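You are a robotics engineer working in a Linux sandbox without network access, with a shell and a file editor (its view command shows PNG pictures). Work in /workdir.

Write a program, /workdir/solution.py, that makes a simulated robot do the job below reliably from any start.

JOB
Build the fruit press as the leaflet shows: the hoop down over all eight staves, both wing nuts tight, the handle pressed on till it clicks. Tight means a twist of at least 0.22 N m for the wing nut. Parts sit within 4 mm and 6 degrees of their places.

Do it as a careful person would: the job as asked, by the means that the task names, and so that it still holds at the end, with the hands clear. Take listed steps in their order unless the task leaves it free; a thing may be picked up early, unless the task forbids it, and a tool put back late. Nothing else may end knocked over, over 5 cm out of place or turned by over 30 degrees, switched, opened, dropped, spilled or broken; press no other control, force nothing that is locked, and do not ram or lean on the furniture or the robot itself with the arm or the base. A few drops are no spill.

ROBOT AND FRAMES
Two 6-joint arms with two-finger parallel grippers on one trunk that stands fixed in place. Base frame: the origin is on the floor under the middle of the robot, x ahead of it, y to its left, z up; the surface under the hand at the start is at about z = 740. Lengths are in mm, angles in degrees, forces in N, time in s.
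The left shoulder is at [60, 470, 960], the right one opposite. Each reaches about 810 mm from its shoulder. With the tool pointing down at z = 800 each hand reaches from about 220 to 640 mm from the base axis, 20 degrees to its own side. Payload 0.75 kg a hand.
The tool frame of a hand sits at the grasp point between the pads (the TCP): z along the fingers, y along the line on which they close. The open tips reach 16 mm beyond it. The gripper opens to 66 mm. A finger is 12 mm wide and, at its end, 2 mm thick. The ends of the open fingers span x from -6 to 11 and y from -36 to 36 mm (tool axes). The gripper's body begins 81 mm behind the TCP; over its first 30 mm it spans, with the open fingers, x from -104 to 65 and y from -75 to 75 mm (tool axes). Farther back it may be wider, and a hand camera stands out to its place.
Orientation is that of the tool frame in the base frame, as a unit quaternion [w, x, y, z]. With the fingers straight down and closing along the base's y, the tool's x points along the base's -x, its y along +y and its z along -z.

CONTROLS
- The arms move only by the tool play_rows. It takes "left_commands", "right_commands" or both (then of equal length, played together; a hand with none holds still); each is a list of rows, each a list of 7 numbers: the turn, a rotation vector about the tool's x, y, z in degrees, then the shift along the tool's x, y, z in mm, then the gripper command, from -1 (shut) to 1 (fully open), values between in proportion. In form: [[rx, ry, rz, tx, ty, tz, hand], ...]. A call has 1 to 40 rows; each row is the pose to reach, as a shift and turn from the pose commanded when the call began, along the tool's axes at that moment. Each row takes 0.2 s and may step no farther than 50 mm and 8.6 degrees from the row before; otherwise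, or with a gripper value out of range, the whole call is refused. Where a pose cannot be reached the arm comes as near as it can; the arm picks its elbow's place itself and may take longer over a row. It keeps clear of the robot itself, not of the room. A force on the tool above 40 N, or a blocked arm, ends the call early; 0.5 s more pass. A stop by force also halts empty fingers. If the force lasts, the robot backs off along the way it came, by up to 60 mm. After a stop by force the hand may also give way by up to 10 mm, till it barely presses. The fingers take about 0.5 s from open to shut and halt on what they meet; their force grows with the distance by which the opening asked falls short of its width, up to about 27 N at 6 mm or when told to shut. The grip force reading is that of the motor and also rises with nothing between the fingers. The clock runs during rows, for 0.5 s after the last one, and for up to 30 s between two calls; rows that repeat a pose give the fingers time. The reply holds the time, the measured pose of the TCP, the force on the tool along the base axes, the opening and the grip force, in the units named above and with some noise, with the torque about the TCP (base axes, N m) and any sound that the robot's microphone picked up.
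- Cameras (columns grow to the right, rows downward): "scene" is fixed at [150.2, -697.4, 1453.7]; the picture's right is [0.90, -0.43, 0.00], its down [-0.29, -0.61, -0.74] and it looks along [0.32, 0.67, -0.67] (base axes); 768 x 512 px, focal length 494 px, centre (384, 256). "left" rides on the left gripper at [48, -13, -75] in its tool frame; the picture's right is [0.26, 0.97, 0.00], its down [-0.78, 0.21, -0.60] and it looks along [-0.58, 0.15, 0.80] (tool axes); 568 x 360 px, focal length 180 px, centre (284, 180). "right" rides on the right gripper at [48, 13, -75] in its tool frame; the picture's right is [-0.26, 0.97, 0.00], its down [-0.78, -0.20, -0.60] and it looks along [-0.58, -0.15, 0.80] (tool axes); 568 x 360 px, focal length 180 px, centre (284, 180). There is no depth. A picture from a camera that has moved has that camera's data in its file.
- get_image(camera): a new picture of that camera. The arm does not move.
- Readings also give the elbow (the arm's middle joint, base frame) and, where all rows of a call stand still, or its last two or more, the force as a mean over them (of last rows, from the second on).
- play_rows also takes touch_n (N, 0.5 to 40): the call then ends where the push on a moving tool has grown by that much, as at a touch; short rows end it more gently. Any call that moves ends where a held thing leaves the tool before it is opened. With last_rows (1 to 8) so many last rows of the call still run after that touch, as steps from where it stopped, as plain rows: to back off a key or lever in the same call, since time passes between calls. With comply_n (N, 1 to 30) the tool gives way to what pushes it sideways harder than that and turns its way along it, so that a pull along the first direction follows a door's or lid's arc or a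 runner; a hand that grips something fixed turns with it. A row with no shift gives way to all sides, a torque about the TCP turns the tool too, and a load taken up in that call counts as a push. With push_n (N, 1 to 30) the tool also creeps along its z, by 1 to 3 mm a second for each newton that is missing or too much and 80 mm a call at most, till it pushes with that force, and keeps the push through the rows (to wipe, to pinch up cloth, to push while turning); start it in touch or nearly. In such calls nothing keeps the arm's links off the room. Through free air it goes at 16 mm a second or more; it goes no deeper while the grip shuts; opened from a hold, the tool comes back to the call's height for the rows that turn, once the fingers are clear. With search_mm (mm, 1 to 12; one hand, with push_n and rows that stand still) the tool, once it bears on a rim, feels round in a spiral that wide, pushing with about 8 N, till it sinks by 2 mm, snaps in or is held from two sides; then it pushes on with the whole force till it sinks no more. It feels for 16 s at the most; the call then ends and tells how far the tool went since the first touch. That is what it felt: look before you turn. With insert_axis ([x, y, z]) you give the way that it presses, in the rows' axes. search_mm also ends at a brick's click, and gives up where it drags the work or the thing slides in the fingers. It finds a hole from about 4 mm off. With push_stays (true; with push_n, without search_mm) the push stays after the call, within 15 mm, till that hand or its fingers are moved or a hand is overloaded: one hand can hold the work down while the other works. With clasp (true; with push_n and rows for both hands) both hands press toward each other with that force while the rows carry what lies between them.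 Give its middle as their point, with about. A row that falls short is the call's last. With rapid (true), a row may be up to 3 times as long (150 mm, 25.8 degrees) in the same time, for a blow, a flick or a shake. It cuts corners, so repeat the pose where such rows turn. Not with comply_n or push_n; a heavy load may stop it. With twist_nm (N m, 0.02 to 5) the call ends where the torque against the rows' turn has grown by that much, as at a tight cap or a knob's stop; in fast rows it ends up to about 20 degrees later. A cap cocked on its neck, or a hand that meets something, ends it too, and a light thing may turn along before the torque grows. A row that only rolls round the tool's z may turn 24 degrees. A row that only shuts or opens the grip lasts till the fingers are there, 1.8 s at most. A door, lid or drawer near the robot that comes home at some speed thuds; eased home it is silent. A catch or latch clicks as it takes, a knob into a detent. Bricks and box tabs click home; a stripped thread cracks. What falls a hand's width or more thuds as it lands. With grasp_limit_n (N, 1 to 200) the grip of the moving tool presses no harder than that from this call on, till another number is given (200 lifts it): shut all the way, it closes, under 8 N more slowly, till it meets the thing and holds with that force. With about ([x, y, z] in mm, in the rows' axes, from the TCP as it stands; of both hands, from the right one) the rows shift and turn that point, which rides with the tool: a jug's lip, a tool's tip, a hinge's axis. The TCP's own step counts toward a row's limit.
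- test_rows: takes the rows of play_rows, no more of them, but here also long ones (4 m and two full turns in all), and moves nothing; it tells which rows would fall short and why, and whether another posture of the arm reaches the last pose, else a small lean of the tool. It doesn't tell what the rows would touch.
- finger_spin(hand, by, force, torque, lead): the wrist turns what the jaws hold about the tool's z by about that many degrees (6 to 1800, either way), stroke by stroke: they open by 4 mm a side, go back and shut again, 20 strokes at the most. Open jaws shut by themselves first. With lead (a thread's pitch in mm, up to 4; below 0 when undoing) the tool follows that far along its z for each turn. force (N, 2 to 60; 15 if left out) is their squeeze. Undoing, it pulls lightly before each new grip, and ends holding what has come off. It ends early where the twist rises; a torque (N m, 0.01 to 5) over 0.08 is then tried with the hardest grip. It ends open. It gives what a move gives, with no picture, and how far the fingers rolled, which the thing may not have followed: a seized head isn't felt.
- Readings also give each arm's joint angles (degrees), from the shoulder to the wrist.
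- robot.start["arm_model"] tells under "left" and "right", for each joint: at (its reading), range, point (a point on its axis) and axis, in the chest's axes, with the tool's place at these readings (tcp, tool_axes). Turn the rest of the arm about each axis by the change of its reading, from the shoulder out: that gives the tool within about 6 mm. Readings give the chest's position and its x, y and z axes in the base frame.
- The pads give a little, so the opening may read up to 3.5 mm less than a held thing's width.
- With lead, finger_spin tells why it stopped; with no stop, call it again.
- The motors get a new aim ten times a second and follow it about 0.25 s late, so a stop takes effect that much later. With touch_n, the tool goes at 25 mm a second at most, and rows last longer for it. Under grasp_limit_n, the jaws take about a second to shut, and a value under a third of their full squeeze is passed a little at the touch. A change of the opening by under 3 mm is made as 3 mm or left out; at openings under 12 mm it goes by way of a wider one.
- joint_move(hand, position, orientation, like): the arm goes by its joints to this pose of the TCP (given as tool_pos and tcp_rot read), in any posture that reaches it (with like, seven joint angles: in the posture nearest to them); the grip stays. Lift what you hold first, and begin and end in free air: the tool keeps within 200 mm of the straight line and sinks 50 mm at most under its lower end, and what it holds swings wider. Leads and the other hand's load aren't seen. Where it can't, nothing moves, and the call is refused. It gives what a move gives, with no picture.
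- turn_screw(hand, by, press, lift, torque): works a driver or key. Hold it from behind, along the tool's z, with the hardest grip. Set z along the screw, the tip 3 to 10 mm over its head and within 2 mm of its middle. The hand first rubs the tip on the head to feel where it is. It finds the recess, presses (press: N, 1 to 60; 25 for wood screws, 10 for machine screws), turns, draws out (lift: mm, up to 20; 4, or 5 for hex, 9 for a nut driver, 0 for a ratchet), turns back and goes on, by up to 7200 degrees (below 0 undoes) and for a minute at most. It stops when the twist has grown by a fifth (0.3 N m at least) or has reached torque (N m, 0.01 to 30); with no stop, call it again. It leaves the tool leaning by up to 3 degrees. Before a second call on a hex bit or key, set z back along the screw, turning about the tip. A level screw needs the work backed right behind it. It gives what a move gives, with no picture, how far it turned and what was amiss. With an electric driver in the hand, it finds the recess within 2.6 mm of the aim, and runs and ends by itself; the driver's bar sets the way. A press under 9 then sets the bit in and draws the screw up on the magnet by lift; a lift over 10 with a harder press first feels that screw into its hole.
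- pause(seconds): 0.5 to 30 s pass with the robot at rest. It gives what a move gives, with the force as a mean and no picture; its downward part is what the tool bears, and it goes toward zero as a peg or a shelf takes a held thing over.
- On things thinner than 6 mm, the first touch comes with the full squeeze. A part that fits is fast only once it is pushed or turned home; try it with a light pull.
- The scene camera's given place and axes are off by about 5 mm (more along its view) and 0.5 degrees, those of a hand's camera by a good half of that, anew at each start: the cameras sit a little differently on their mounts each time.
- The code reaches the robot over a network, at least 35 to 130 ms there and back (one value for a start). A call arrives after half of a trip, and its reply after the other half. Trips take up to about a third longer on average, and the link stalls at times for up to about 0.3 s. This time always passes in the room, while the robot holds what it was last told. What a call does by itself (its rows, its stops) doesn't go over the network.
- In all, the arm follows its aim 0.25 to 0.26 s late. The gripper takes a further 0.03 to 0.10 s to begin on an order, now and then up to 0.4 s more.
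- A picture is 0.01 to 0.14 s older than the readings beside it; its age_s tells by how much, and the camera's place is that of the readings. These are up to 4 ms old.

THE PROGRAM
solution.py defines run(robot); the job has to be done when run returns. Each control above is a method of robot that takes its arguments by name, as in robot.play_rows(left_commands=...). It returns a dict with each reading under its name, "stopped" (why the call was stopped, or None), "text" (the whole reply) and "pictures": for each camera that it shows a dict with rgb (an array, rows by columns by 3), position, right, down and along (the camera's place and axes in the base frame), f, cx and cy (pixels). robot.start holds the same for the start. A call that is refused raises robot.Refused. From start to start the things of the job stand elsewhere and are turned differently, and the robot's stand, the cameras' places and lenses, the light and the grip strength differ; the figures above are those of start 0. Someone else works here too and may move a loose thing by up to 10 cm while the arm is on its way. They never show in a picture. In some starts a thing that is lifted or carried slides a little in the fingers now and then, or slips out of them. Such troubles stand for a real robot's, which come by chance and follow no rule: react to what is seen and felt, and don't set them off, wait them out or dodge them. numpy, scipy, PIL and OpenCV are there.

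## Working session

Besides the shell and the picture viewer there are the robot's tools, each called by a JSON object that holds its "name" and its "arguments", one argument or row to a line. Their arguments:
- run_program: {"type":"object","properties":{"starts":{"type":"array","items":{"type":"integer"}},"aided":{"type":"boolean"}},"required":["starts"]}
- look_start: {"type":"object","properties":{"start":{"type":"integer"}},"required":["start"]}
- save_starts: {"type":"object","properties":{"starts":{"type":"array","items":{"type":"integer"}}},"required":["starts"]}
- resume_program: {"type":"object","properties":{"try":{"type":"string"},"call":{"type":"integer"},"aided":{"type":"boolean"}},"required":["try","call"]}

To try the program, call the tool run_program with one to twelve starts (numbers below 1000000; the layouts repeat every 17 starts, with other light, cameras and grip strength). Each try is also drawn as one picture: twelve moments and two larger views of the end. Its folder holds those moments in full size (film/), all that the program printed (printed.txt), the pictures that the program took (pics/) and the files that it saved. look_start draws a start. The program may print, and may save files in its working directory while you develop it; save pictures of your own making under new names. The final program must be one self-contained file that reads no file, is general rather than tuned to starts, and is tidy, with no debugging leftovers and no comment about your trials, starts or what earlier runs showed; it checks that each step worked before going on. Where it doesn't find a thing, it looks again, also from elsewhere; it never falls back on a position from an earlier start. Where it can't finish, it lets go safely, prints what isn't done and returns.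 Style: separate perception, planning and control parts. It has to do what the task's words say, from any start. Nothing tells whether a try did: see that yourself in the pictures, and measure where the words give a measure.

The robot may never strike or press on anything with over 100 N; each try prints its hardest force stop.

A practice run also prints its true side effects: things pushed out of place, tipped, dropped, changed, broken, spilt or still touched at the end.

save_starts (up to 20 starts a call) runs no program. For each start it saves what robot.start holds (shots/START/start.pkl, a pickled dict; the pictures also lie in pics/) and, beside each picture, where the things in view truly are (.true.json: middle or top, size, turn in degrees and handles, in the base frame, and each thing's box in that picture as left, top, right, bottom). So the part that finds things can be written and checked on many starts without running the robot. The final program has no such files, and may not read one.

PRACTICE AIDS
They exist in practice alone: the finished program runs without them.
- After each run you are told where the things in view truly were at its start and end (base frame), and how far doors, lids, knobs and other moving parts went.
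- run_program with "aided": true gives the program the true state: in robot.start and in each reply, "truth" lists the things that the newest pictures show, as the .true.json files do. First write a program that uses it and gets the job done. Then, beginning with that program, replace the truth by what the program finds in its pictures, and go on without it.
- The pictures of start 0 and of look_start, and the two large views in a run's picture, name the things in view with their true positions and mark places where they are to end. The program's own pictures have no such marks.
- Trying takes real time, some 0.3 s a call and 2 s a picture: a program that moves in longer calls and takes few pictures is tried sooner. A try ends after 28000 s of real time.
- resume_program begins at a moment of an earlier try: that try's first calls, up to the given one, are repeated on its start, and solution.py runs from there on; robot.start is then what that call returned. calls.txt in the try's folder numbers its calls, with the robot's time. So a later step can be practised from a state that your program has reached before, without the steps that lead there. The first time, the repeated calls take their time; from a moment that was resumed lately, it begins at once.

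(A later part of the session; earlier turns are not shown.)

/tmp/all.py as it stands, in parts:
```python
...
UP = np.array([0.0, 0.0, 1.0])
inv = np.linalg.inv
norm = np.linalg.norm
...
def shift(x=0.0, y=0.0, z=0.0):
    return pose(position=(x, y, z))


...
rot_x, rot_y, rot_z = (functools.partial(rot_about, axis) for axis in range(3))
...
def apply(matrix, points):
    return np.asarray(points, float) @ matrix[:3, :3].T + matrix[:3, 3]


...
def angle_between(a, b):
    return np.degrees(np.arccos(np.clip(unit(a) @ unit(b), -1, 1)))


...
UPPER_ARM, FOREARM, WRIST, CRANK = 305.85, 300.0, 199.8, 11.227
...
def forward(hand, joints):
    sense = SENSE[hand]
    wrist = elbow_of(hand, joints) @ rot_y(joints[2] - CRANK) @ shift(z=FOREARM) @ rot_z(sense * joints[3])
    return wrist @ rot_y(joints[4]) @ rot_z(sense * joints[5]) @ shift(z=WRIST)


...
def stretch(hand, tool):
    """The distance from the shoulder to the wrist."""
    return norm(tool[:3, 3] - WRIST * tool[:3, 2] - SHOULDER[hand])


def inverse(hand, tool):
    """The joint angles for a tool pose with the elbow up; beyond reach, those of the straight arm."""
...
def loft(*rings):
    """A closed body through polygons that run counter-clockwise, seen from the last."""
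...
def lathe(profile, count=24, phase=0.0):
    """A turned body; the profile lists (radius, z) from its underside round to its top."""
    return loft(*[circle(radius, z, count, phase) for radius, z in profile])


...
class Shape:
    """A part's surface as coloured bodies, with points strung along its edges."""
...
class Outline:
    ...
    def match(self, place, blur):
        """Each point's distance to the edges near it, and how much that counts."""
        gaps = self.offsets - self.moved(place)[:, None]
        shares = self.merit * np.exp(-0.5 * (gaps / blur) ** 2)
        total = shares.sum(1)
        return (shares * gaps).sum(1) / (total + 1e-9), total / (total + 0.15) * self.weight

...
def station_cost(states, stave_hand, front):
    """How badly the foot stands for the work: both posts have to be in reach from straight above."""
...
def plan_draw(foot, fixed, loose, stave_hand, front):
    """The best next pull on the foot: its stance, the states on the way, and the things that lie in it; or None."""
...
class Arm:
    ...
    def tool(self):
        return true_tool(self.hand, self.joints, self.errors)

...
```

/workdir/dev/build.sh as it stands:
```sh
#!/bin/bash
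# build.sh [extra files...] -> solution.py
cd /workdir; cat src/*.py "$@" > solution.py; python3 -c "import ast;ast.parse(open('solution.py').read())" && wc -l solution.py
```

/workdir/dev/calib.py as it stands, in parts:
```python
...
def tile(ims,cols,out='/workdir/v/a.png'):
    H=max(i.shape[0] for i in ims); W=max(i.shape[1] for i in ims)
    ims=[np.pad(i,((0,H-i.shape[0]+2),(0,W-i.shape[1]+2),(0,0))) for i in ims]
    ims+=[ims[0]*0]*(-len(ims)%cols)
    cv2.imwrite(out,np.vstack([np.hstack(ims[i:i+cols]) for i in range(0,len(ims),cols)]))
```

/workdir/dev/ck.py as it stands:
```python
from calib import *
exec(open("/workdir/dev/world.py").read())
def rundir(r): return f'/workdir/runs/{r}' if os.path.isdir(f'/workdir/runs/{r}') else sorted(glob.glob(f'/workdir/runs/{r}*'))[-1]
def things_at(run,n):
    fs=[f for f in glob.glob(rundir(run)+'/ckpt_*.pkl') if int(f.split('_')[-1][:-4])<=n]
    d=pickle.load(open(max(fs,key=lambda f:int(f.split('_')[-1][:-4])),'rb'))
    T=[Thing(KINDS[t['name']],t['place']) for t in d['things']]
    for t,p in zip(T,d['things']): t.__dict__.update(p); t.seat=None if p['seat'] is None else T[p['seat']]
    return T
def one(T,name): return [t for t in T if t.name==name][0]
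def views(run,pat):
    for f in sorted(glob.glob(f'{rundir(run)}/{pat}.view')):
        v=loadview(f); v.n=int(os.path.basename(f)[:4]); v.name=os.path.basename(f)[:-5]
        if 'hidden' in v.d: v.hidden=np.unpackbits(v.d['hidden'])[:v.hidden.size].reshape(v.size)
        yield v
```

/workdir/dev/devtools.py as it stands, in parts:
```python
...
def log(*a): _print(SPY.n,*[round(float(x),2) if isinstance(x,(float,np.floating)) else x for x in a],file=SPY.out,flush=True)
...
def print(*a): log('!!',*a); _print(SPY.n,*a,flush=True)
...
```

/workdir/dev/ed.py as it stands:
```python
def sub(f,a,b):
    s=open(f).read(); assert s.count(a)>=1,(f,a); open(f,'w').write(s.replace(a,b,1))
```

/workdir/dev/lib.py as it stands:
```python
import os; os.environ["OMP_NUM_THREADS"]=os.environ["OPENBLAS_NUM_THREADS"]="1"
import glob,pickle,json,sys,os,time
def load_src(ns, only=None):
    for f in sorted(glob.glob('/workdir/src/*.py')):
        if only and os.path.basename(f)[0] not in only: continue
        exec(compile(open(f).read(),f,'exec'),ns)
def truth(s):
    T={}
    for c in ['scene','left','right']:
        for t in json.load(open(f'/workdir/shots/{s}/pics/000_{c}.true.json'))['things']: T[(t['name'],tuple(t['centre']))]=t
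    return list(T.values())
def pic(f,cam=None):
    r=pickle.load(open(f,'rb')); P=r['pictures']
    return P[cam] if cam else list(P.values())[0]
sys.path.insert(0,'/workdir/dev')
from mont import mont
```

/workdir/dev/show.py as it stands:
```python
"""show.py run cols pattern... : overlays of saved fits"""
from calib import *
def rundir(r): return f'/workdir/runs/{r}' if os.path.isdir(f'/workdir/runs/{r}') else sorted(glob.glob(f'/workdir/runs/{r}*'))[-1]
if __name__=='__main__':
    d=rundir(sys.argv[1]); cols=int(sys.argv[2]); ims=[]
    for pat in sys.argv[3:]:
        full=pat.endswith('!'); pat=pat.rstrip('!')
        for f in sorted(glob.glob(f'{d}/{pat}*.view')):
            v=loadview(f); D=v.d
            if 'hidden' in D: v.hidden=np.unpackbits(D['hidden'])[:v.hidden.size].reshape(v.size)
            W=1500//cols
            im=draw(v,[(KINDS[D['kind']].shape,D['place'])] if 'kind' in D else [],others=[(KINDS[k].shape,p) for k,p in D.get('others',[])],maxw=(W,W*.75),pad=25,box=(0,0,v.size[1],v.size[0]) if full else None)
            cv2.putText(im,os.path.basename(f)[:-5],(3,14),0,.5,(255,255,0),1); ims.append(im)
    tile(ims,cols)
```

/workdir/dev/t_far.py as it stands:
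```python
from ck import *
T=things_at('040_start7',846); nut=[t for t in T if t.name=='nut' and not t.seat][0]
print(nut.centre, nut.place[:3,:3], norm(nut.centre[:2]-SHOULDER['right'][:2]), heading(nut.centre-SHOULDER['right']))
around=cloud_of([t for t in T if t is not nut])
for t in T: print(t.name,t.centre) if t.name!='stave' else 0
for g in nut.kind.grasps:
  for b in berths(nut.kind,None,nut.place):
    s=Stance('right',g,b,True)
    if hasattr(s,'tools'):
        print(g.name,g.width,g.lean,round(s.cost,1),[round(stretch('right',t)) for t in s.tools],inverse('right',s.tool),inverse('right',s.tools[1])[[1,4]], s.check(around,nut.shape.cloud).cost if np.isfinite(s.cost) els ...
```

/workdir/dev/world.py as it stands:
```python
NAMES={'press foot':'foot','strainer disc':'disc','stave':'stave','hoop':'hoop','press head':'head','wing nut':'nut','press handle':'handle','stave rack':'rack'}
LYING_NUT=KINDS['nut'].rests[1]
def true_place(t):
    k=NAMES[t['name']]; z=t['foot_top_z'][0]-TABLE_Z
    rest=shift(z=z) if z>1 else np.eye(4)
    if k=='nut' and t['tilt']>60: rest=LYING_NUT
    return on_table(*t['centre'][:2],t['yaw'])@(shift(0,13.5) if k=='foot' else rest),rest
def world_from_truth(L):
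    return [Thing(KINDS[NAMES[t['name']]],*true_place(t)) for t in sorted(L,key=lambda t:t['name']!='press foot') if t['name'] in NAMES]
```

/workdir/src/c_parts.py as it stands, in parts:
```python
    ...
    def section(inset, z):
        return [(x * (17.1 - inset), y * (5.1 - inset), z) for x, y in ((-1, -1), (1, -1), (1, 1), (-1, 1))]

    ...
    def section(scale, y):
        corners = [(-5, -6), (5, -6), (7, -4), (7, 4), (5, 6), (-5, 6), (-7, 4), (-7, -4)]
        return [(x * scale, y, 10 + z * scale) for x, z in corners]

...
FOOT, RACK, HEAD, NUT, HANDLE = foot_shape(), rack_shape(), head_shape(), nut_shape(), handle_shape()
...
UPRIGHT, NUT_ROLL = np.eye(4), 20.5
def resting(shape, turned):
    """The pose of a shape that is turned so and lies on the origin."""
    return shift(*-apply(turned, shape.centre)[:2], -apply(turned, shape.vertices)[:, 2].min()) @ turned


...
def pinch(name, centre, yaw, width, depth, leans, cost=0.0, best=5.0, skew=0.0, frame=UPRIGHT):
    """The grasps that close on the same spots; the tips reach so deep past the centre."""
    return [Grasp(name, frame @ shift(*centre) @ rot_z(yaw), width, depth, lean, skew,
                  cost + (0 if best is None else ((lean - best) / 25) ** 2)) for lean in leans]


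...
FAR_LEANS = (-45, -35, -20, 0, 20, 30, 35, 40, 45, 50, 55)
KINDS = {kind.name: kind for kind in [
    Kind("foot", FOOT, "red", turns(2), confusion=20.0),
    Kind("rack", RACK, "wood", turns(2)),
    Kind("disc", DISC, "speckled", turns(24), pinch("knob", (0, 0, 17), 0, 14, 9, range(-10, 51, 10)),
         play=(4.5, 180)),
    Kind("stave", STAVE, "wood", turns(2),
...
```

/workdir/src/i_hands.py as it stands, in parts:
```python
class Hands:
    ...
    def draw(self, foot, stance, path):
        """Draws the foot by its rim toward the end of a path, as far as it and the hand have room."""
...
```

```bash
cd /workdir/runs; tail -22 040_start5/log.txt | cut -c1-180; grep -n -i "stopped\|force" 040_start5/log.txt | cut -c1-250 | head; echo; sed -n '/^1046 == LEAVE/,$p' 040_start8/log.txt | cut -c1-180; cd ../dev; python3 show.py 040_start5 4 0639_stave 0639_foot; cp ../v/a.png ../v/b.png;  python3 show.py 040_start8 4 10[56]?_held 1069_handle 1069_head
```

```text
621 held stave 0.74 98 slack 0.12 lips moved [ 0.4 -0.1 -0.1] [ 0.1  0.1 -0. ] at [311.8 -46.1 880.5] [([308.0, -51.0, 878.0], -76.0, 1)]
622   step to [310.9 -45.6 817.5] miss [-0.4 -1.8  1.6] F [-0.2 -1.2  1.9] gap 9.0
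623   step to [310.9 -45.6 817.5] miss [-0.4 -0.4 -2. ] F [ 2.9 -7.7 -0.4] gap 9.0
624 track foot 0.68 1022 moved [-0.   0.3  0.3] [ 0.1  0.1 -0. ]
624 held stave 0.75 98 slack 0.12 lips moved [ 0.1  0.  -0.1] [-0.  0.  0.] at [311.5 -44.6 865.4] [([308.0, -49.0, 863.0], -76.0, 1)]
625   step to [310.8 -45.2 812.9] miss [-0.2 -1.4 -0.4] F [ 1.  -2.1  2.1] gap 9.0
626   step to [310.8 -45.2 812.9] miss [-0.6 -1.1 -0.6] F [-1.3  0.1  0.9] gap 9.0
627   step to [310.8 -45.2 812.9] miss [-0.9  0.1 -1.1] F [-2.5  4.3 -0.5] gap 9.0
628   step to [310.8 -45.2 809.4] miss [-1.2  2.4 -2.8] F [ 1.2 -4.3  1.6] gap 9.0
629   step to [310.8 -45.2 805.9] miss [-0.8  2.   1.6] F [-3.3  7.1 -1.2] gap 9.0
630   step to [310.8 -45.2 802.4] miss [ 0.2 -1.   2.4] F [-0.2 -2.6  3. ] gap 9.0
631   step to [310.8 -45.2 798.9] miss [-1.2 -1.2  2. ] F [ 0.4 -1.2  1.3] gap 9.0
632   step to [310.8 -45.2 795.4] miss [-1.5  0.   1.8] F [-4.8  5.2  0.8] gap 9.0
633   step to [310.8 -45.2 791.9] miss [-1.2 -0.9  1.5] F [-0.7 -1.1  2.8] gap 9.0
634 track foot 0.69 989 moved [-0.1 -0.4  0.2] [-0.  -0.1  0. ]
634 held stave 0.69 77 slack 0.12 lips moved [ 0.2 -0.  -0.1] [-0.   0.1 -0. ] at [310.7 -45.2 843.4] [([307.0, -50.0, 841.0], -76.0, 1)]
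636   grip 34 34.0
637   step to [309.  -43.6 896.9] miss [-0.1 -0.2  1.2] F [-0.1 -0.1 -3.6] gap 34.0
638   step to [307.  -37.8 929.3] miss [-0.9 -0.7 -1.8] F [-0.8 -0.5 -2.6] gap 34.0
639 track foot 0.65 1239 moved [-0.  -0.2  1.3] [-0.3  0.   0. ]
639 track stave 0.68 99 moved [ 2.1 -4.9 -3.5] [-3.  -0.1 -0.5]
639 cpu 299.79
226:229    # play_rows ['stopped in row 2 (right hand): the arm was blocked; the commanded pose is now the measured one'] {}
292:297    # play_rows ['stopped in row 1 (right hand): the force on the tool passed its limit at 40 N (the readings are from after the stop); the commanded pose is now the measured one'] {}

1046 == LEAVE head cost 7.28 open 50 [357.  -23.2 984.3]
1047 held handle 0.5 177 slack 1 lips moved [1.2 0.2 0.7] [3.1 2.3 2.5] at [333.1 169.6 783.4] [([333.0, 165.0, 780.0], -19.0, 0)]
1049 held handle 0.51 180 slack 1 lips moved [ 0.1 -0.3  0.7] [ 1.2  0.5 -0.5] at [ 418.1   46.6 1029.6] [([424.0, 47.0, 1028.0], 134.0, 2)]
1051 track head 0.71 157 moved [-1.5  1.7 -1.2] [ 0.6 -0.3  0.3]
1051 held handle 0.47 180 slack 0.12 lips moved [ 0.1  0.  -0. ] [0.  0.4 0.1] at [ 353.2  -23.5 1028.1] [([359.0, -24.0, 1026.0], 125.0, 3)]
1052   step to [ 355.2  -22.  1006.1] miss [0.8 0.5 0.6] F [  2.9 -12.3   2.1] gap 24.7
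1053 track head 0.72 174 moved [-0.2  0.2 -0. ] [-0.2  0.2 -0.1]
1053 held handle 0.45 179 slack 0.12 lips moved [-0.  -0.   0.1] [ 0.  -0.1  0. ] at [ 355.2  -21.7 1018.7] [([361.0, -22.0, 1017.0], 126.0, 4)]
1054   step to [ 355.2  -21.7 1001.1] miss [1.3 0.4 0.8] F [  4.7 -12.1   1.3] gap 24.7
1055   step to [ 355.2  -21.7 1001.1] miss [ 1.4  0.6 -0.1] F [  4.4 -13.3   2.6] gap 24.7
1056   step to [ 355.2  -21.7 1001.1] miss [0.5 0.4 0. ] F [  4.  -10.1   1. ] gap 24.7
1057   step to [355.2 -21.7 997.9] miss [0.1 0.1 0.5] F [  3.8 -12.3   2. ] gap 24.7
1058   step to [355.2 -21.7 994.8] miss [ 0.1 -0.7  3.2] F [  2.6 -12.5   4.3] gap 24.7
1059   step to [355.2 -21.7 991.6] miss [-2.8 -2.   0.9] F [  2.3 -13.1   1.6] gap 24.7
1060   step to [355.2 -21.7 988.4] miss [-2.9 -2.1 -2. ] F [-1.3  1.7  0.2] gap 24.7
1061   step to [355.2 -21.7 985.3] miss [-2.8 -1.7  0.1] F [-0.2  0.  -2.5] gap 24.7
1062   step to [355.2 -21.7 982.1] miss [-2.7 -1.8  2.2] F [  2.7 -12.6   2.9] gap 24.7
1063   step to [355.2 -21.7 982.1] miss [-2.6 -1.8  2.1] F [  1.8 -14.5   3. ] gap 24.7
1064 track head 0.7 325 moved [-0.2 -0.2 -0.3] [-0.   0.1 -0.1]
1064 held handle 0.41 180 slack 0.12 lips moved [0. 0. 0.] [0.  0.1 0.1] at [351.5 -23.6 996.1] [([357.0, -24.0, 994.0], 126.0, 4)]
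1066   grip 50 49.8
1067   step to [ 339.6  -27.6 1013.4] miss [-0.2 -0.4 -1.2] F [-1.  -1.   0.2] gap 49.8
1068   step to [ 318.2  -34.3 1037.6] miss [ -2.5   7.6 -31.1] F [-1.1  7.  -0.7] gap 49.8
1069 track head 0.68 402 moved [ 0.3 -0.3  0.3] [ 0.1 -0.2  0.1]
1069 track handle 0.48 167 moved [-4.2 -1.8  1.5] [ 2.6 -1.5 -2.9]
1069 cpu 250.68
```

View /workdir/v/a.png

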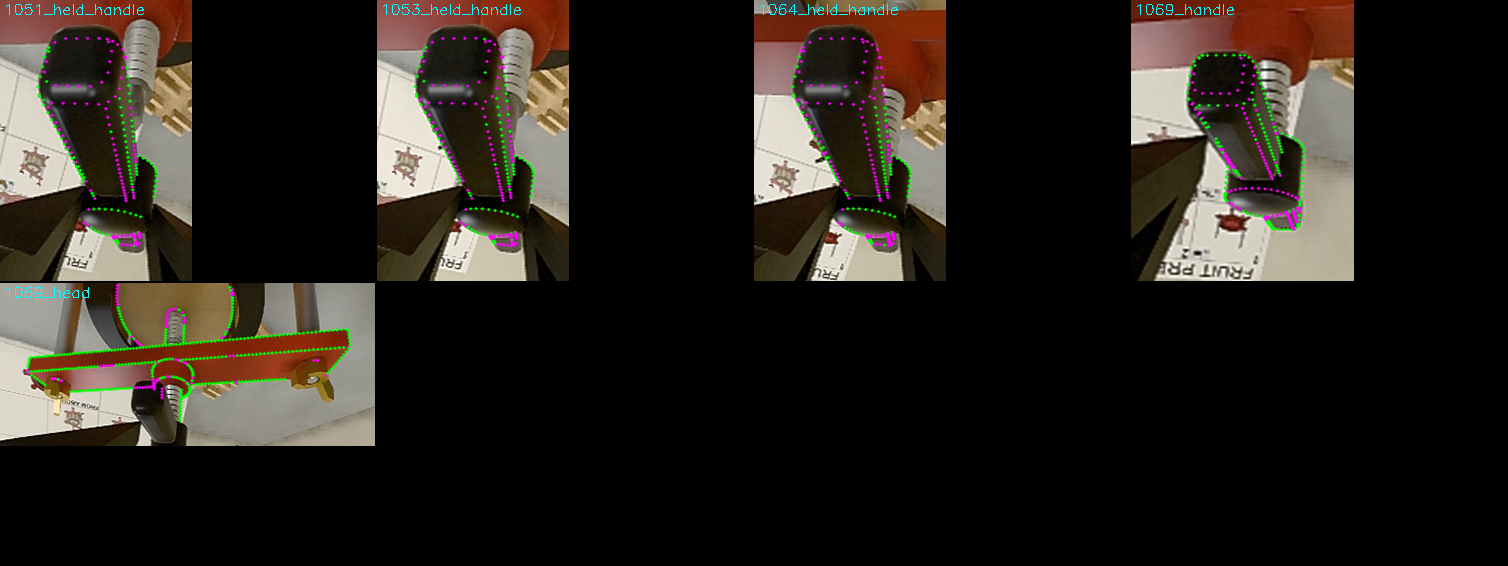

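View /workdir/v/b.png

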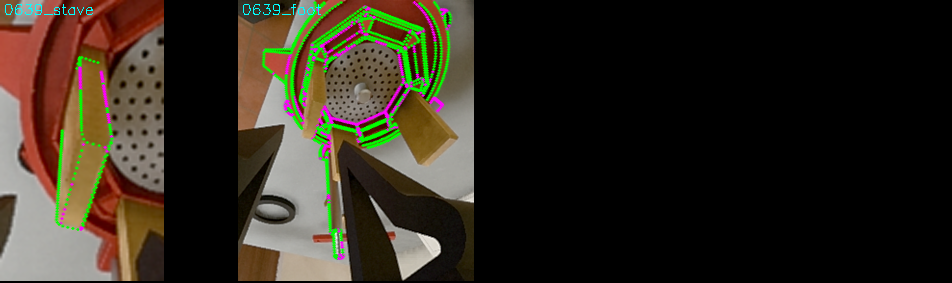

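```bash
cd /workdir/dev; python3 - <<'E'
from ck import *
for v in views('040_start8','10[4-6]?_he*'):
    print(v.name,v.joints,round(stretch(v.hand,forward(v.hand,v.joints))),forward(v.hand,v.joints)[:3,3]-WRIST*forward(v.hand,v.joints)[:3,2])
v=list(views('040_start8','1064_head'))[0]; T=forward('left',v.joints)
for b in (22,55): print(b,inverse('left',T@shift(z=-b)),stretch('left',T@shift(z=-b)))
E
tail -5 ../runs/040_start8/calls.txt | cut -c1-600; grep errors ../runs/040_start8/log.txt | tail -1; grep -h "LEAVE head" ../runs/040_*/log.txt; grep -h "GRASP handle" ../runs/040_*/log.txt
```

```text
1065 1462.5 s play_rows
1066 1463.8 s play_rows
1067 1465.2 s play_rows
1068 1466.5 s play_rows
1069 1466.7 s get_image
27 errors {'left': array([-0.8,  0.7, -0.4,  0.4,  2.6, -1.4,  3.5, -0.8,  5.4,  1.6,  1.1, -0.3]), 'right': array([ 1.1,  0.5, -0.4, -3.4, -0.8,  0.1, -3.5,  0.8,  0.9,  0. ,  1.3, -1.1])}
1242 == LEAVE head cost 4.4 open 50 [351.1 -20.1 983.2]
1085 == LEAVE head cost 12.59 open 38 [370.8 -17.  985.1]
1000 == LEAVE head cost 4.57 open 50 [351.7 -41.5 983.5]
1122 == LEAVE head cost 5.41 open 50 [359.5 -42.6 983.3]
1046 == LEAVE head cost 7.28 open 50 [357.  -23.2 984.3]
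1166 == LEAVE head cost 5.41 open 50 [369.  -20.4 982.6]
1225 == GRASP handle left hub -30 0.0 cost 0.25 open 50 [310.2 299.2 751.5]
1070 == GRASP handle left bar 40 0 cost 4.08 open 38 [741.8 227.6 751.5]
984 == GRASP handle left hub -30 0.0 cost 0.26 open 50 [377.8 287.6 751.5]
1105 == GRASP handle left hub 30 0.0 cost 2.46 open 50 [632.6 314.1 751.5]
1031 == GRASP handle left hub 40 0.0 cost 0.99 open 50 [333.3 164.2 751.5]
1150 == GRASP handle left hub -20 0.0 cost 1.45 open 50 [570.7 271.6 751.5]Traceback (most recent call last):
  File "<stdin>", line 3, in <module>
AttributeError: 'View' object has no attribute 'joints'
```

```bash
cd /workdir/runs; grep -E "== |!!" 040_start5/log.txt | cut -c1-130 | sed -n 3,40p; sed -n '215,232p;280,300p' 040_start5/log.txt | cut -c1-200
```

```text
27 == GRASP nut left tips -70 0.0 cost 0.95 open 65 [302.4 130.5 749.1]
43 == LEAVE None cost 3.51 open 65 [395. 375. 740.]
59 == LEFT nut [395.6 374.9 751. ] -105 [([395.0, 371.0, 751.0], -105.0, 0)] foot [([617.0, -116.0, 845.0], -81.0, 0)]
59 == GRASP nut right tips 70 0.0 cost 2.37 open 65 [330.9 -65.8 749.1]
76 == LEAVE None cost 7.26 open 65 [ 500. -300.  740.]
94 == LEFT nut [ 501.2 -296.1  751. ] -103 [([498.0, -298.0, 751.0], 76.0, 0)] foot [([617.0, -116.0, 845.0], -81.0, 0)]
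94 ===== STEP draw_foot
94 == GRASP disc right knob 0 0.0 cost 0.64 open 38 [ 376.  -233.9  753. ]
109 == LEAVE None cost 4.28 open 38 [ 530. -555.  740.]
122 == LEFT disc [ 532.2 -556.2  753. ] -101 [([528.0, -558.0, 753.0], -147.0, 0)] foot [([617.0, -116.0, 845.0], -81.0, 0)]
122 == GRASP foot right rim -20 0.0 cost 6.27 open 13 [ 634.9 -111.8  845.5]
195 == LEFT foot [ 471.4 -162.5  845.5] 119 [([456.0, -172.0, 845.0], -61.0, 0)] foot [([456.0, -172.0, 845.0], -61.0, 0)]
195 == GRASP foot right rim -10 0.0 cost 3.68 open 13 [ 471.4 -162.5  845.5]
235 == LEFT foot [ 418.9 -166.4  845.5] 120 [([403.0, -176.0, 845.0], -61.0, 0)] foot [([403.0, -176.0, 845.0], -61.0, 0)]
235 == GRASP foot right rim -10 0.0 cost 4.56 open 13 [ 418.9 -166.4  845.5]
303 == LEFT foot [ 421.9 -154.5  845.5] 119 [([405.0, -163.0, 845.0], -62.0, 0)] foot [([405.0, -163.0, 845.0], -62.0, 0)]
303 == GRASP foot left rim 10 0.0 cost 18.63 open 16 [ 421.9 -154.5  845.5]
365 == LEFT foot [364.1 -33.8 845.5] 105 [([347.0, -41.0, 845.0], -75.0, 0)] foot [([347.0, -41.0, 845.0], -75.0, 0)]
365 == GRASP foot left rim 0 0.0 cost 4.22 open 13 [364.1 -33.8 845.5]
395 == LEFT foot [362.2 -31.6 845.5] 104 [([347.0, -40.0, 845.0], -76.0, 0)] foot [([347.0, -40.0, 845.0], -76.0, 0)]
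395 == GRASP foot left rim 0 0.0 cost 4.14 open 13 [362.2 -31.6 845.5]
424 == LEFT foot [362.6 -31.6 845.5] 104 [([347.0, -40.0, 845.0], -76.0, 0)] foot [([347.0, -40.0, 845.0], -76.0, 0)]
424 == GRASP foot left rim 0 0.0 cost 4.16 open 13 [362.6 -31.6 845.5]
454 == LEFT foot [362.3 -31.6 845.5] 104 [([347.0, -40.0, 845.0], -76.0, 0)] foot [([347.0, -40.0, 845.0], -76.0, 0)]
454 == GRASP foot left rim 0 0.0 cost 4.15 open 13 [362.3 -31.6 845.5]
484 == LEFT foot [362.4 -31.4 845.5] 104 [([347.0, -40.0, 845.0], -76.0, 0)] foot [([347.0, -40.0, 845.0], -76.0, 0)]
484 ===== STEP fit_disc
484 == GRASP disc right knob 0 0.0 cost 0.64 open 38 [ 532.2 -556.2  753. ]
501 == LEAVE foot cost 0.68 open 38 [362.4 -31.4 789.8]
524 == LEFT disc [361.9 -36.  805.7] 0 [([362.0, -36.0, 803.0], -150.0, 0)] foot [([347.0, -40.0, 845.0], -76.0, 0)]
524 ===== STEP fit_staves
524 == GRASP stave left edges 30 0.0 cost 0.6 open 58 [584.9  91.9 801.5]
539 == LEAVE foot cost 1.41 open 58 [375.7 -89.4 792.8]
562 == LEFT stave [377.9 -84.3 841.7] -166 [([374.0, -90.0, 840.0], -166.0, 0)] foot [([347.0, -40.0, 845.0], -76.0, 0)]
562 == GRASP stave left faces 20 0.0 cost 0.21 open 34 [543.9 169.7 803.9]
579 == LEAVE foot cost 0.62 open 34 [417.5 -17.  791.8]
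602 == LEFT stave [416.9 -17.1 842.3] -76 [([414.0, -23.0, 840.0], -76.0, 0)] foot [([347.0, -40.0, 845.0], -76.0, 0)]
602 == GRASP stave left faces 10 0.0 cost 0.05 open 34 [485.7 108.8 803.8]
218 track foot 0.71 368 moved [ 1.4 -1.4  0.1] [-0.  -0.1 -0.3]
219   haul [-15.3   4.4  -1. ] [24.3  0.2 -0.1] [ 355.8 -154.9  796.6]
220 track foot 0.71 369 moved [ 0.8 -1.   0.9] [ 0.1 -0.4  0. ]
221   haul [-15.5   5.2  -1.4] [26.1 -0.9  2. ] [ 351.2 -154.8  797. ]
222 track foot 0.71 359 moved [ 0.1 -0.   0.3] [-0.2 -0.   0.4]
223   haul [-16.2   6.   -1.6] [25.  -1.2  1.6] [ 347.7 -154.4  796.9]
224 track foot 0.7 361 moved [ 0.1 -0.5 -0.3] [-0.5  0.3  0.2]
225   haul [-17.5   7.1  -1.5] [29.  -2.1 -0.2] [ 342.  -153.2  797. ]
226 track foot 0.69 361 moved [-0.3 -1.1  0.6] [-0.2 -0.2 -0.2]
227   haul [-18.1   7.8  -1.9] [30.3 -2.7  3.4] [ 336.1 -152.   797.2]
228 track foot 0.71 361 moved [ 0.8 -2.2  0.6] [ 0.1 -0.4 -0.7]
229    # play_rows ['stopped in row 2 (right hand): the arm was blocked; the commanded pose is now the measured one'] {}
230   haul [0. 0. 0.] [ 1.2  0.7 -7.7] [ 336.5 -151.4  796.5]
232   grip 13 12.5
233   step to [ 334.5 -155.2  818.4] miss [1.1 3.7 7. ] F [ 0.9  0.8 -3.2] gap 12.5
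234   step to [ 333.8 -161.   850.9] miss [1.3 0.2 1.2] F [-0.4  0.  -2.4] gap 12.5
235 track foot 0.72 860 moved [ 0.7 -0.1 -0.5] [0.1 0.  0.1]
235 == LEFT foot [ 418.9 -166.4  845.5] 120 [([403.0, -176.0, 845.0], -61.0, 0)] foot [([403.0, -176.0, 845.0], -61.0, 0)]
285   haul [-1.1 16.1  0. ] [-11.1 -32.9  10.4] [ 408.5 -241.3  796. ]
286 track foot 0.7 926 moved [ 0.1 -2.3  0. ] [-0.2  0.   0.1]
287   haul [-1.1 14.8  0. ] [-10.3 -29.8  11.4] [ 408.5 -241.3  795.9]
288 track foot 0.7 926 moved [ 0.2 -2.3  0.1] [-0.2 -0.  -0. ]
289   haul [-1.2 16.3  0. ] [-10.4 -31.4   8.6] [ 408.5 -241.3  796. ]
290 track foot 0.71 934 moved [ 0.1 -2.1 -0.2] [-0.3 -0.   0.2]
291   haul [-1.3 17.1  0. ] [ -9.8 -31.7  10.3] [ 408.6 -240.8  796.3]
292 track foot 0.71 935 moved [ 0.4 -2.3 -0.5] [-0.2 -0.  -0.1]
293   haul [-1.3 17.4  0. ] [ -8.  -29.9   5. ] [ 408.9 -240.1  796.1]
294 track foot 0.7 935 moved [ 0.1 -1.3 -0.2] [-0.3 -0.   0. ]
295   haul [-1.5 19.1  0. ] [ -9.6 -31.4   8.4] [ 408.6 -233.7  796.5]
296 track foot 0.7 951 moved [ 2.2 -1.7 -1.4] [-0.9  0.2 -1.1]
297    # play_rows ['stopped in row 1 (right hand): the force on the tool passed its limit at 40 N (the readings are from after the stop); the commanded pose is now the measured one'] {}
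298   haul [0. 0. 0.] [ 0.3  0.1 -3.6] [ 408.5 -233.5  796.3]
300   grip 13 12.8
301   step to [ 405.  -232.9  818. ] miss [4.3 0.7 6.7] F [ 2.   1.7 -1.8] gap 12.8
302   step to [ 399.7 -231.8  850.6] miss [-0.1 -1.4  1.1] F [-0.3  0.5 -4. ] gap 12.8
303 track foot 0.69 1318 moved [-0.5  0.  -0. ] [-0.1 -0.1 -0. ]
303 == LEFT foot [ 421.9 -154.5  845.5] 119 [([405.0, -163.0, 845.0], -62.0, 0)] foot [([405.0, -163.0, 845.0], -62.0, 0)]
303 checkpoint
303 == GRASP foot left rim 10 0.0 cost 18.63 open 16 [ 421.9 -154.5  845.5]
```

```bash
cd /workdir/runs; sed -n '/^365 == GRASP/,/^395 == LEFT/p' 040_start5/log.txt | cut -c1-130; cd ../dev; cat calib.py | sed -n 1,60p | grep -n "def loadview" -A8;  python3 - <<'E'
from ck import *
for v in views('040_start8','10[4-6]?_he*'):
    J=v.d['joints']; print(v.name,J,round(stretch('left',forward('left',J))),forward('left',J)[:3,3]-WRIST*forward('left',J)[:3,2])
v=list(views('040_start8','1064_head'))[0]; T=forward('left',v.d['joints'])
for b in (22,55): print(b,inverse('left',T@shift(z=-b)),stretch('left',T@shift(z=-b)))
T=things_at('040_start5',365); foot=one(T,'foot'); rack=one(T,'rack'); fixed=[rack]+[t for t in T if t.name=='stave']
st,path,way=plan_draw(foot,fixed,[t for t in T if t not in fixed and t is not foot],'left',262)
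print(path,station_cost(path,'left',262),st.hand,st.tool[:3,3])
d=pickle.load(open('/workdir/runs/040_start5/ckpt_365.pkl','rb')); print(d['front'])
st,path,way=plan_draw(foot,fixed,[t for t in T if t not in fixed and t is not foot],'left',d['front'])
print(path,station_cost(path,'left',d['front']),st.hand,st.tool[:3,3])
E
```

```text
365 == GRASP foot left rim 0 0.0 cost 4.22 open 13 [364.1 -33.8 845.5]
367 track foot 0.73 878 moved [-1.8  2.   3.4] [-0.3  0.  -0.9]
368   step to [410.2  35.  820.7] miss [2.2 0.7 2. ] F [ 0.2 -1.1  1.3] gap 13.2
369 track foot 0.72 673 moved [-0.6  0.2  0. ] [ 0.  -0.1  0. ]
370   step to [409.7  35.2 805.8] miss [2.2 1.  0.6] F [ 0.7 -0.9  1.7] gap 13.2
371   step to [409.7  35.2 805.8] miss [ 0.6  0.1 -0.3] F [-2.6  5.   0.7] gap 13.2
372   step to [409.7  35.1 802.4] miss [-0.5  0.5 -2.6] F [-6.2  7.3  1. ] gap 13.2
373   step to [409.7  35.1 799.1] miss [ 0.1 -0.1  0.3] F [-0.5  0.9  1.8] gap 13.2
374   step to [409.7  35.1 795.8] miss [ 0.5 -0.6  1.8] F [ 0.8 -0.2  1.8] gap 13.2
375   step to [409.7  35.1 795.8] miss [0.  0.  0.5] F [ 1.2 -0.9  1.3] gap 13.2
377   grip 0 5.5
378   haul [ 9.5 -3.2  0. ] [-22.2  16.1   2.5] [420.1  25.1 795.3]
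379 track foot 0.66 525 moved [-8.9  8.6  2.9] [-0.4  0.1  0.6]
380   haul [8.8 1.4 0. ] [-22.8  11.5   4. ] [420.7  24.2 795.2]
381 track foot 0.66 514 moved [-0.4  1.4  0.4] [-0.4 -0.3  0.1]
382   haul [10.1  2.6  0. ] [-14.8   0.6   5.2] [420.8  24.2 795.1]
383 track foot 0.66 510 moved [0.3 0.7 0.2] [-0.1 -0.  -0. ]
384   haul [11.5  3.2  0. ] [-25.6   9.2   3.3] [421.   24.1 795.1]
385 track foot 0.65 512 moved [0.3 0.7 0.2] [-0.  -0.2 -0. ]
386   haul [12.8  3.6  0. ] [-21.4   4.1   4.5] [421.1  24.  795. ]
387 track foot 0.66 513 moved [0.5 0.6 0.5] [ 0.  0. -0.]
388   haul [14.2  4.2  0. ] [-27.4  11.    2.4] [421.7  23.4 795.2]
389 track foot 0.67 507 moved [-0.4  1.2  0.2] [ 0.   0.1 -0.1]
390   haul [0. 0. 0.] [-2.2  3.   6.6] [421.4  23.3 795.4]
392   grip 13 13.0
393   step to [424.5  23.8 817.7] miss [ 0.1 -0.8 -0.6] F [ 2.8 -3.7 -2.5] gap 13.0
394   step to [424.6  23.5 850.7] miss [-0.9  1.4 -0.3] F [ 0.3 -1.5 -1.8] gap 13.0
395 track foot 0.7 960 moved [-0.3 -0.   0.4] [ 0.1  0.1 -0.1]
395 == LEFT foot [362.2 -31.6 845.5] 104 [([347.0, -40.0, 845.0], -76.0, 0)] foot [([347.0, -40.0, 845.0], -76.0, 0)]
1047_held_handle [  30.24   32.33  107.57   46.76   56.19 -130.76] 404 [409.03 266.56 952.21]
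1049_held_handle [ 65.16  38.71  43.81 -42.    92.49  85.08] 582 [ 283.26  -12.37 1195.88]
1051_head [ 74.42  50.15  23.1  -43.89 100.25  78.11] 603 [ 209.22  -65.35 1192.94]
1051_held_handle [ 74.42  50.15  23.1  -43.89 100.25  78.11] 603 [ 209.22  -65.35 1192.94]
1053_head [ 74.44  48.85  27.89 -44.39  98.24  80.32] 599 [ 209.46  -66.65 1181.38]
1053_held_handle [ 74.44  48.85  27.89 -44.39  98.24  80.32] 599 [ 209.46  -66.65 1181.38]
1064_head [ 74.86  46.18  37.29 -43.68  93.06  85.56] 590 [ 205.18  -66.45 1158.82]
1064_held_handle [ 74.86  46.18  37.29 -43.68  93.06  85.56] 590 [ 205.18  -66.45 1158.82]
1069_head [ 78.72  54.87  19.09 -45.99 106.99  76.74] 604 [ 171.14  -86.97 1166.8 ]
22 [ 76.42  47.07  32.55 -44.04  96.91  84.  ] 595.3923735166477
55 [ 78.77  51.79  18.78 -45.57 104.95  79.15] 604.5362451843122
[[364.12 -33.83 105.3 ]
 [370.3  -35.02 102.58]] [12.67  2.58] left [413.49  32.21 808.6 ]
264.0
[[364.12 -33.83 105.3 ]
 [370.3  -35.02 102.58]
 [376.63 -36.09  99.9 ]] [17.51  3.59  3.02] left [413.49  32.21 808.6 ]
```

```bash
cd /workdir/runs; python3 - <<'E'
import re,glob,numpy as np
for f in sorted(glob.glob('03[4-9]_*/log.txt')+glob.glob('040_*/log.txt')):
    k=0;n=0
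    for l in open(f):
        if '== LEAVE' in l: k=0; n+=1
        m=re.match(r'(\d+) held (\w+) ([\d.]+) (\d+) .*?lips moved \[(.*?)\] \[(.*?)\]',l)
        if m:
            k+=1; d=np.array(m[5].split(),float); r=np.array(m[6].split(),float)
            if (k>1 and (np.linalg.norm(d)>2.5 or np.linalg.norm(r)>3)) or (k==1 and (np.linalg.norm(d)>6 or np.linalg.norm(r)>6)): print(f[:-8],k,l.strip()[:110])
    print('  ',f[:-8],'carries',n) if n>5 else 0
E
```

```text
   034_start3 carries 20
   036_start0 carries 16
   036_start1 carries 17
   036_start10 carries 10
   036_start13 carries 13
   036_start2 carries 15
   036_start3 carries 16
040_start10 5 605 held stave 0.66 78 slack 0.12 lips moved [ 3.2 -0.3 -5.2] [-2.  -1.3 -2.3] at [313.4 -62.3 844.6] [([316.0
   040_start10 carries 20
040_start13 2 572 held stave 0.71 122 slack 1 lips moved [-0.4 -0.2 -4.2] [ 0.2  1.  -0.2] at [505.2  47.  881.8] [([507.0, 
040_start13 3 574 held stave 0.8 120 slack 0.12 lips moved [ 0.5 -0.   3.9] [-0.  -1.1  0.3] at [338.3 -65.5 872.3] [([339.0
   040_start13 carries 18
040_start2 2 414 held stave 0.83 81 slack 1 lips moved [-0.8  1.2  3. ] [-0.7 -0.5 -0.4] at [277.9 133.3 874.7] [([276.0, 1
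040_start2 5 511 held stave 0.6 112 slack 0.12 lips moved [-6.1  0.6 -5.7] [-0.4 -3.2  0.5] at [315.6 -80.5 847.6] [([309.0
   040_start2 carries 17
   040_start5 carries 7
   040_start6 carries 20
040_start7 1 72 held nut 0.78 60 slack 1 lips moved [ 1.1 -3.   0.7] [  5.2 -28.5  -2.3] at [431.2 141.2 780.2] [([429.0, 1
   040_start7 carries 15
040_start8 2 533 held stave 0.76 76 slack 1 lips moved [0.1 0.4 2.5] [-0.2  0.3 -0.1] at [279.8 134.9 872.7] [([283.0, 134.
040_start8 5 585 held stave 0.72 76 slack 0.12 lips moved [3.5 0.5 2.7] [-0.2  1.1  0.5] at [494.8 187.8 801.6] [([498.0, 1
040_start8 3 686 held head 0.64 511 slack 0.12 lips moved [ 0.9 -0.   3.7] [-0.   0.2 -0. ] at [354.2 -23.3 974.9] [([354.0
   040_start8 carries 18
   040_start9 carries 20
```

```bash
cd /workdir/dev; ls ../runs/040_start{2,6,9,10,13}/*handle* | sed 's/.*runs.//' | tr '\n' ' '; python3 - <<'E'
from ck import *
ims=[]
for r in ('040_start2','040_start6','040_start9','040_start13'):
    V=list(views(r,'*handle'))
    for v in (V[1],V[3],V[-1]):
        ims.append(draw(v,[(HANDLE,v.d['place'])],maxw=(500,330),pad=15))
tile(ims,3)
E
```

```text
040_start10/1228_handle.view 040_start10/1231_handle.view 040_start10/1243_held_handle.view 040_start10/1245_held_handle.view 040_start10/1247_held_handle.view 040_start10/1249_held_handle.view 040_start10/1259_held_handle.view 040_start10/1264_handle.view 040_start13/1073_handle.view 040_start13/1075_handle.view 040_start13/1086_held_handle.view 040_start13/1088_held_handle.view 040_start13/1089_held_handle.view 040_start13/1093_held_handle.view 040_start13/1102_held_handle.view 040_start13/1107_handle.view 040_start2/0987_handle.view 040_start2/0990_handle.view 040_start2/1001_held_handle.view 040_start2/1003_held_handle.view 040_start2/1005_held_handle.view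 040_start2/1008_held_handle.view 040_start2/1019_held_handle.view 040_start2/1024_handle.view 040_start6/1108_handle.view 040_start6/1110_handle.view 040_start6/1123_held_handle.view 040_start6/1125_held_handle.view 040_start6/1127_held_handle.view 040_start6/1130_held_handle.view 040_start6/1141_held_handle.view 040_start6/1146_handle.view 040_start9/1154_handle.view 040_start9/1156_handle.view 040_start9/1167_held_handle.view 040_start9/1169_held_handle.view 040_start9/1171_held_handle.view 040_start9/1173_held_handle.view 040_start9/1182_held_handle.view 040_start9/1187_handle.view 
```

View /workdir/v/a.png

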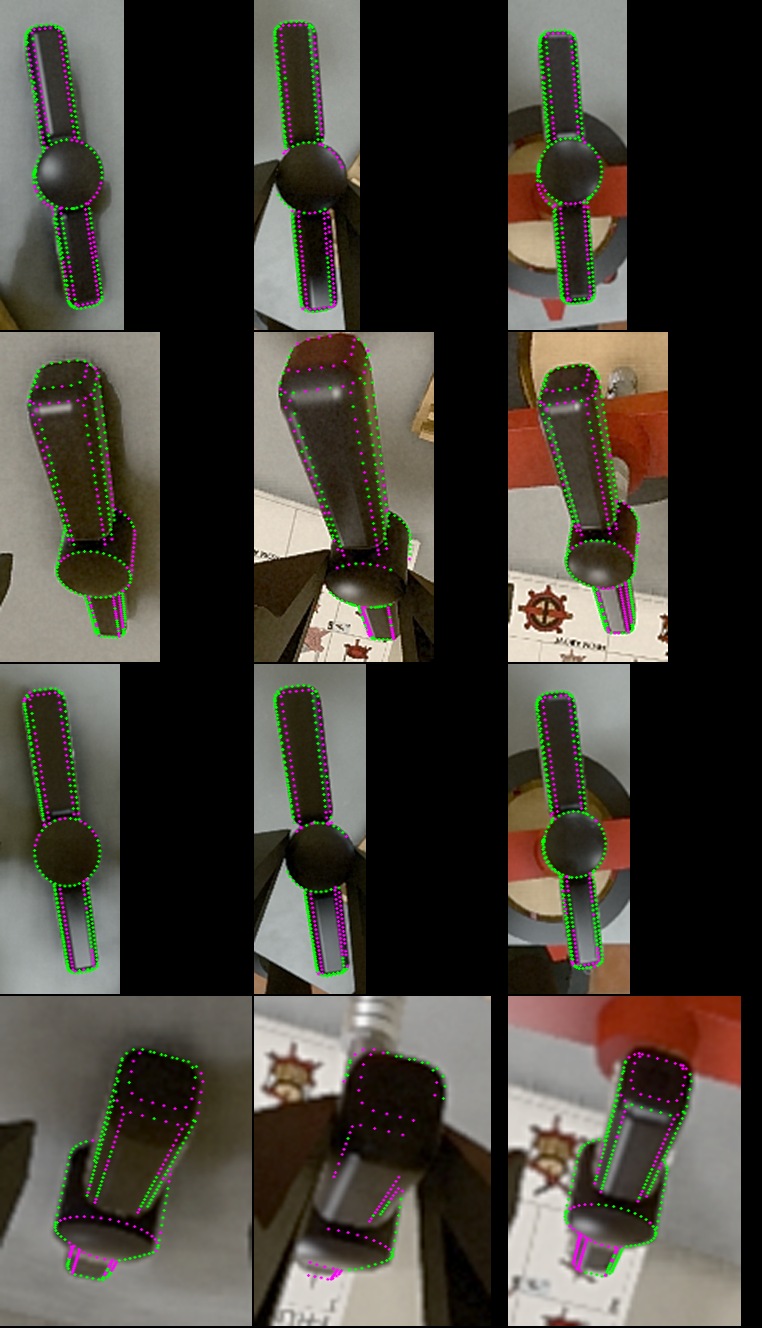

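```bash
cd /workdir/dev; cat > p1.py <<'E'
from ed import sub
sub('c_parts','''    def section(scale, y):
        corners = [(-5, -6), (5, -6), (7, -4), (7, 4), (5, 6), (-5, 6), (-7, 4), (-7, -4)]
        return [(x * scale, y, 10 + z * scale) for x, z in corners]

    bar = loft(section(0.75, 55), section(1, 53), section(1, -53), section(0.75, -55))
''','''    def section(radius, y):
        return [(x + radius * math.cos(angle), y, 10 + z + radius * math.sin(angle))
                for k, (x, z) in enumerate([(4, 3), (-4, 3), (-4, -3), (4, -3)])
                for angle in np.radians(90 * k + np.arange(0, 91, 30))]

    end = [(0.1, 55), (1.5, 54.6), (2.6, 53.5), (3, 52)]
    bar = loft(*[section(radius, y) for radius, y in end], *[section(radius, -y) for radius, y in end[::-1]])
''')
sub('c_parts','''DISC = Shape([("steel", lathe([(44.5, 0), (44.5, 2)], 40)), ("steel", lathe([(7, 2), (7, 25), (6, 26)], 16))])''',
'''DISC = Shape([("steel", lathe([(40, 0), (44.5, 4), (44.5, 6)], 40)), ("steel", lathe([(8, 6), (8, 25), (7, 26)], 16))])''')
sub('c_parts','pinch("knob", (0, 0, 17), 0, 14, 9,','pinch("knob", (0, 0, 18), 0, 16, 8,')
sub('c_parts','pinch("wall", (60.4, 0, 12), yaw, 18, 6,','pinch("wall", (60.4, 0, 14), yaw, 18, 4.5,')
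sub('c_parts','NUT_ROLL = np.eye(4), 20.5','NUT_ROLL = np.eye(4), 15.0')
sub('c_parts','''    grasps = [grasp for lean in range(-140, 141, 5) for grasp in pinch(
        "tips", (0, 0, 14.5), 90, 41, 5 + 2 * max(0, 1 - abs(abs(lean) - 90) / 25), [lean], best=None)]
    grasps += [grasp for way in (1, -1) for side in (1, -1) for grasp in pinch(
        "rolled", (0, 0, 15), 90 + way * NUT_ROLL, 39.5, 8.5, side * np.arange(45, 136, 10), 1.5, None)]
''','''    def by_tips(name, height, yaw, lean, cost):
        return pinch(name, (0, 0, height), yaw, 41, 5 + 2 * max(0, 1 - abs(abs(lean) - 90) / 25), [lean], cost, None)[0]

    grasps = [by_tips("tips", 14.5, 90, lean, 0) for lean in range(-140, 141, 5)]
    grasps += [by_tips("rolled", 16, 90 + way * NUT_ROLL / 2, side * lean, 1 + abs(lean - 90) / 20)
               for way in (1, -1) for side in (1, -1) for lean in range(45, 136, 10)]
''')
sub('c_parts','''    return grasps + [grasp for x, y, yaw, width in ((0, 2.5, 0, 17), (-4, -1.7, 45, 36), (4, -1.7, -45, 36))
                     for flip in (0, 180) for grasp in pinch("sides", (x, y, 9), yaw + flip, width, 5, FAR_LEANS[3:], 8,
                                                             None, frame=inv(resting(NUT, rot_x(90))))]
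''','''    lying = inv(resting(NUT, rot_x(90)))
    for flip, skew in itertools.product((0, 180), (0, 20, -20, 40, -40)):
        cost = 8 + abs(skew) / 10
        grasps += pinch("body", (0, 4, 9), flip, 15, 5, range(-20, 31, 10), cost, None, skew, lying)
        grasps += pinch("wing", (10, 0, 9), flip, 21, 5, range(-55, 56, 5), cost + 2, None, skew, lying)
    return grasps
''')
sub('e_track','''        return fit.support - 0.004 * height ** 2
''','''        return fit.support - 0.004 * height ** 2 + 0.05 * (twin is thing)
''')
sub('f_plan','''    strains = [(reach - 555) / 25, (40 - joints[:, 4].min()) / 12, (np.abs(joints[:, 5]).max() - 130) / 30,
               np.abs(joints[:, 3]).max() / 70, (joints[:, 1].max() - 62) / 3, angle_between(tools[0][:3, 2], -UP) / 60]
''','''    strains = [(reach - 555) / 25, (reach - 578) / 5, (40 - joints[:, 4].min()) / 12,
               (np.abs(joints[:, 5]).max() - 130) / 30, np.abs(joints[:, 3]).max() / 70, (joints[:, 1].max() - 62) / 3,
               angle_between(tools[0][:3, 2], -UP) / 60]
''')
sub('i_hands','''            pull += min(0.3 * (0.6 * length - advance), 35 - norm(arm.force))
''','''            pull += min(3.0 if advance < 2 else 0.3 * (0.6 * length - advance), 35 - norm(arm.force))
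''')
sub('i_hands','while stalls < 5 and','while stalls < 6 and')
E
cat ed.py; python3 p1.py; cd ..; dev/build.sh; cd dev; python3 - <<'E'
from ck import *
K=KINDS['nut']; L=resting(NUT,rot_x(90)); print(apply(L,[(0,0,0),(0,0,12.2),(20,0,22)]), len(K.grasps))
E
python3 t_far.py | tail -22; head -12 calib.py
```

```text
def sub(f,a,b):
    s=open(f).read(); assert s.count(a)>=1,(f,a); open(f,'w').write(s.replace(a,b,1))
2243 solution.py
[[  0.   11.    9.1]
 [  0.   -1.2   9.1]
 [ 20.  -11.    9.1]] 175
[ 701.56 -116.76  749.1 ] [[-0.99 -0.    0.14]
 [ 0.14 -0.    0.99]
 [ 0.    1.    0.  ]] 732.382215617875 28.836849033609464
foot [375.36  -2.   845.36]
rack [558.16 218.66 751.97]
head [378.01   0.37 936.52]
hoop [375.38  -1.96 883.66]
handle [382.62 251.61 751.5 ]
nut [373.92  99.83 950.46]
nut [ 701.56 -116.76  749.1 ]
disc [375.35  -2.04 802.66]
sides 36 45 inf [595, 592, 576, 554] [ 26.74  73.56  33.41  14.77  29.29 -20.17] [69.62 31.05] 
sides 36 50 inf [584, 581, 563, 539] [ 26.52  70.59  42.31  24.78  19.23 -30.27] [66.64 20.97] 
sides 36 55 inf [575, 571, 553, 527] [ 26.31  69.25  48.19  47.48  11.78 -52.99] [65.18 13.11] 
from lib import *
load_src(globals())
np.set_printoptions(precision=2,suppress=True,linewidth=200)
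def qp(r,h): q=r[h+'_tcp_rot']; return pose(Rotation.from_quat([*q[1:],q[0]]).as_matrix(), r[h+'_tool_pos'])
def draw(view,items,sc=3,box=None,gamma=.7,others=(),pad=12,maxw=None):
    im=(255*(view.rgb[:,:,::-1]/255.)**gamma).astype(np.uint8)
    os_=[Outline(view,s,T,2,[x for x in items if x[1] is not T]+list(others)) for s,T in items]
    os2=[(o,T) for o,(s,T) in zip(os_,items) if o.count]
    if box is None:
        if os2:
            P=np.vstack([o.pixels for o,T in os2]); x0,y0=np.maximum(P.min(0)-pad,0).astype(int); x1,y1=(P.max(0)+pad).astype(int)
        else: x0,y0,x1,y1=0,0,568,360Traceback (most recent call last):
  File "/workdir/dev/p1.py", line 2, in <module>
    sub('c_parts','''    def section(scale, y):
    ~~~^^^^^^^^^^^^^^^^^^^^^^^^^^^^^^^^^^^^^^^^
            corners = [(-5, -6), (5, -6), (7, -4), (7, 4), (5, 6), (-5, 6), (-7, 4), (-7, -4)]
            ^^^^^^^^^^^^^^^^^^^^^^^^^^^^^^^^^^^^^^^^^^^^^^^^^^^^^^^^^^^^^^^^^^^^^^^^^^^^^^^^^^
    ...<9 lines>...
        bar = loft(*[section(radius, y) for radius, y in end], *[section(radius, -y) for radius, y in end[::-1]])
        ^^^^^^^^^^^^^^^^^^^^^^^^^^^^^^^^^^^^^^^^^^^^^^^^^^^^^^^^^^^^^^^^^^^^^^^^^^^^^^^^^^^^^^^^^^^^^^^^^^^^^^^^^
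    ''')
    ^^^^
  File "/workdir/dev/ed.py", line 2, in sub
    s=open(f).read(); assert s.count(a)>=1,(f,a); open(f,'w').write(s.replace(a,b,1))
      ~~~~^^^
FileNotFoundError: [Errno 2] No such file or directory: 'c_parts'
```

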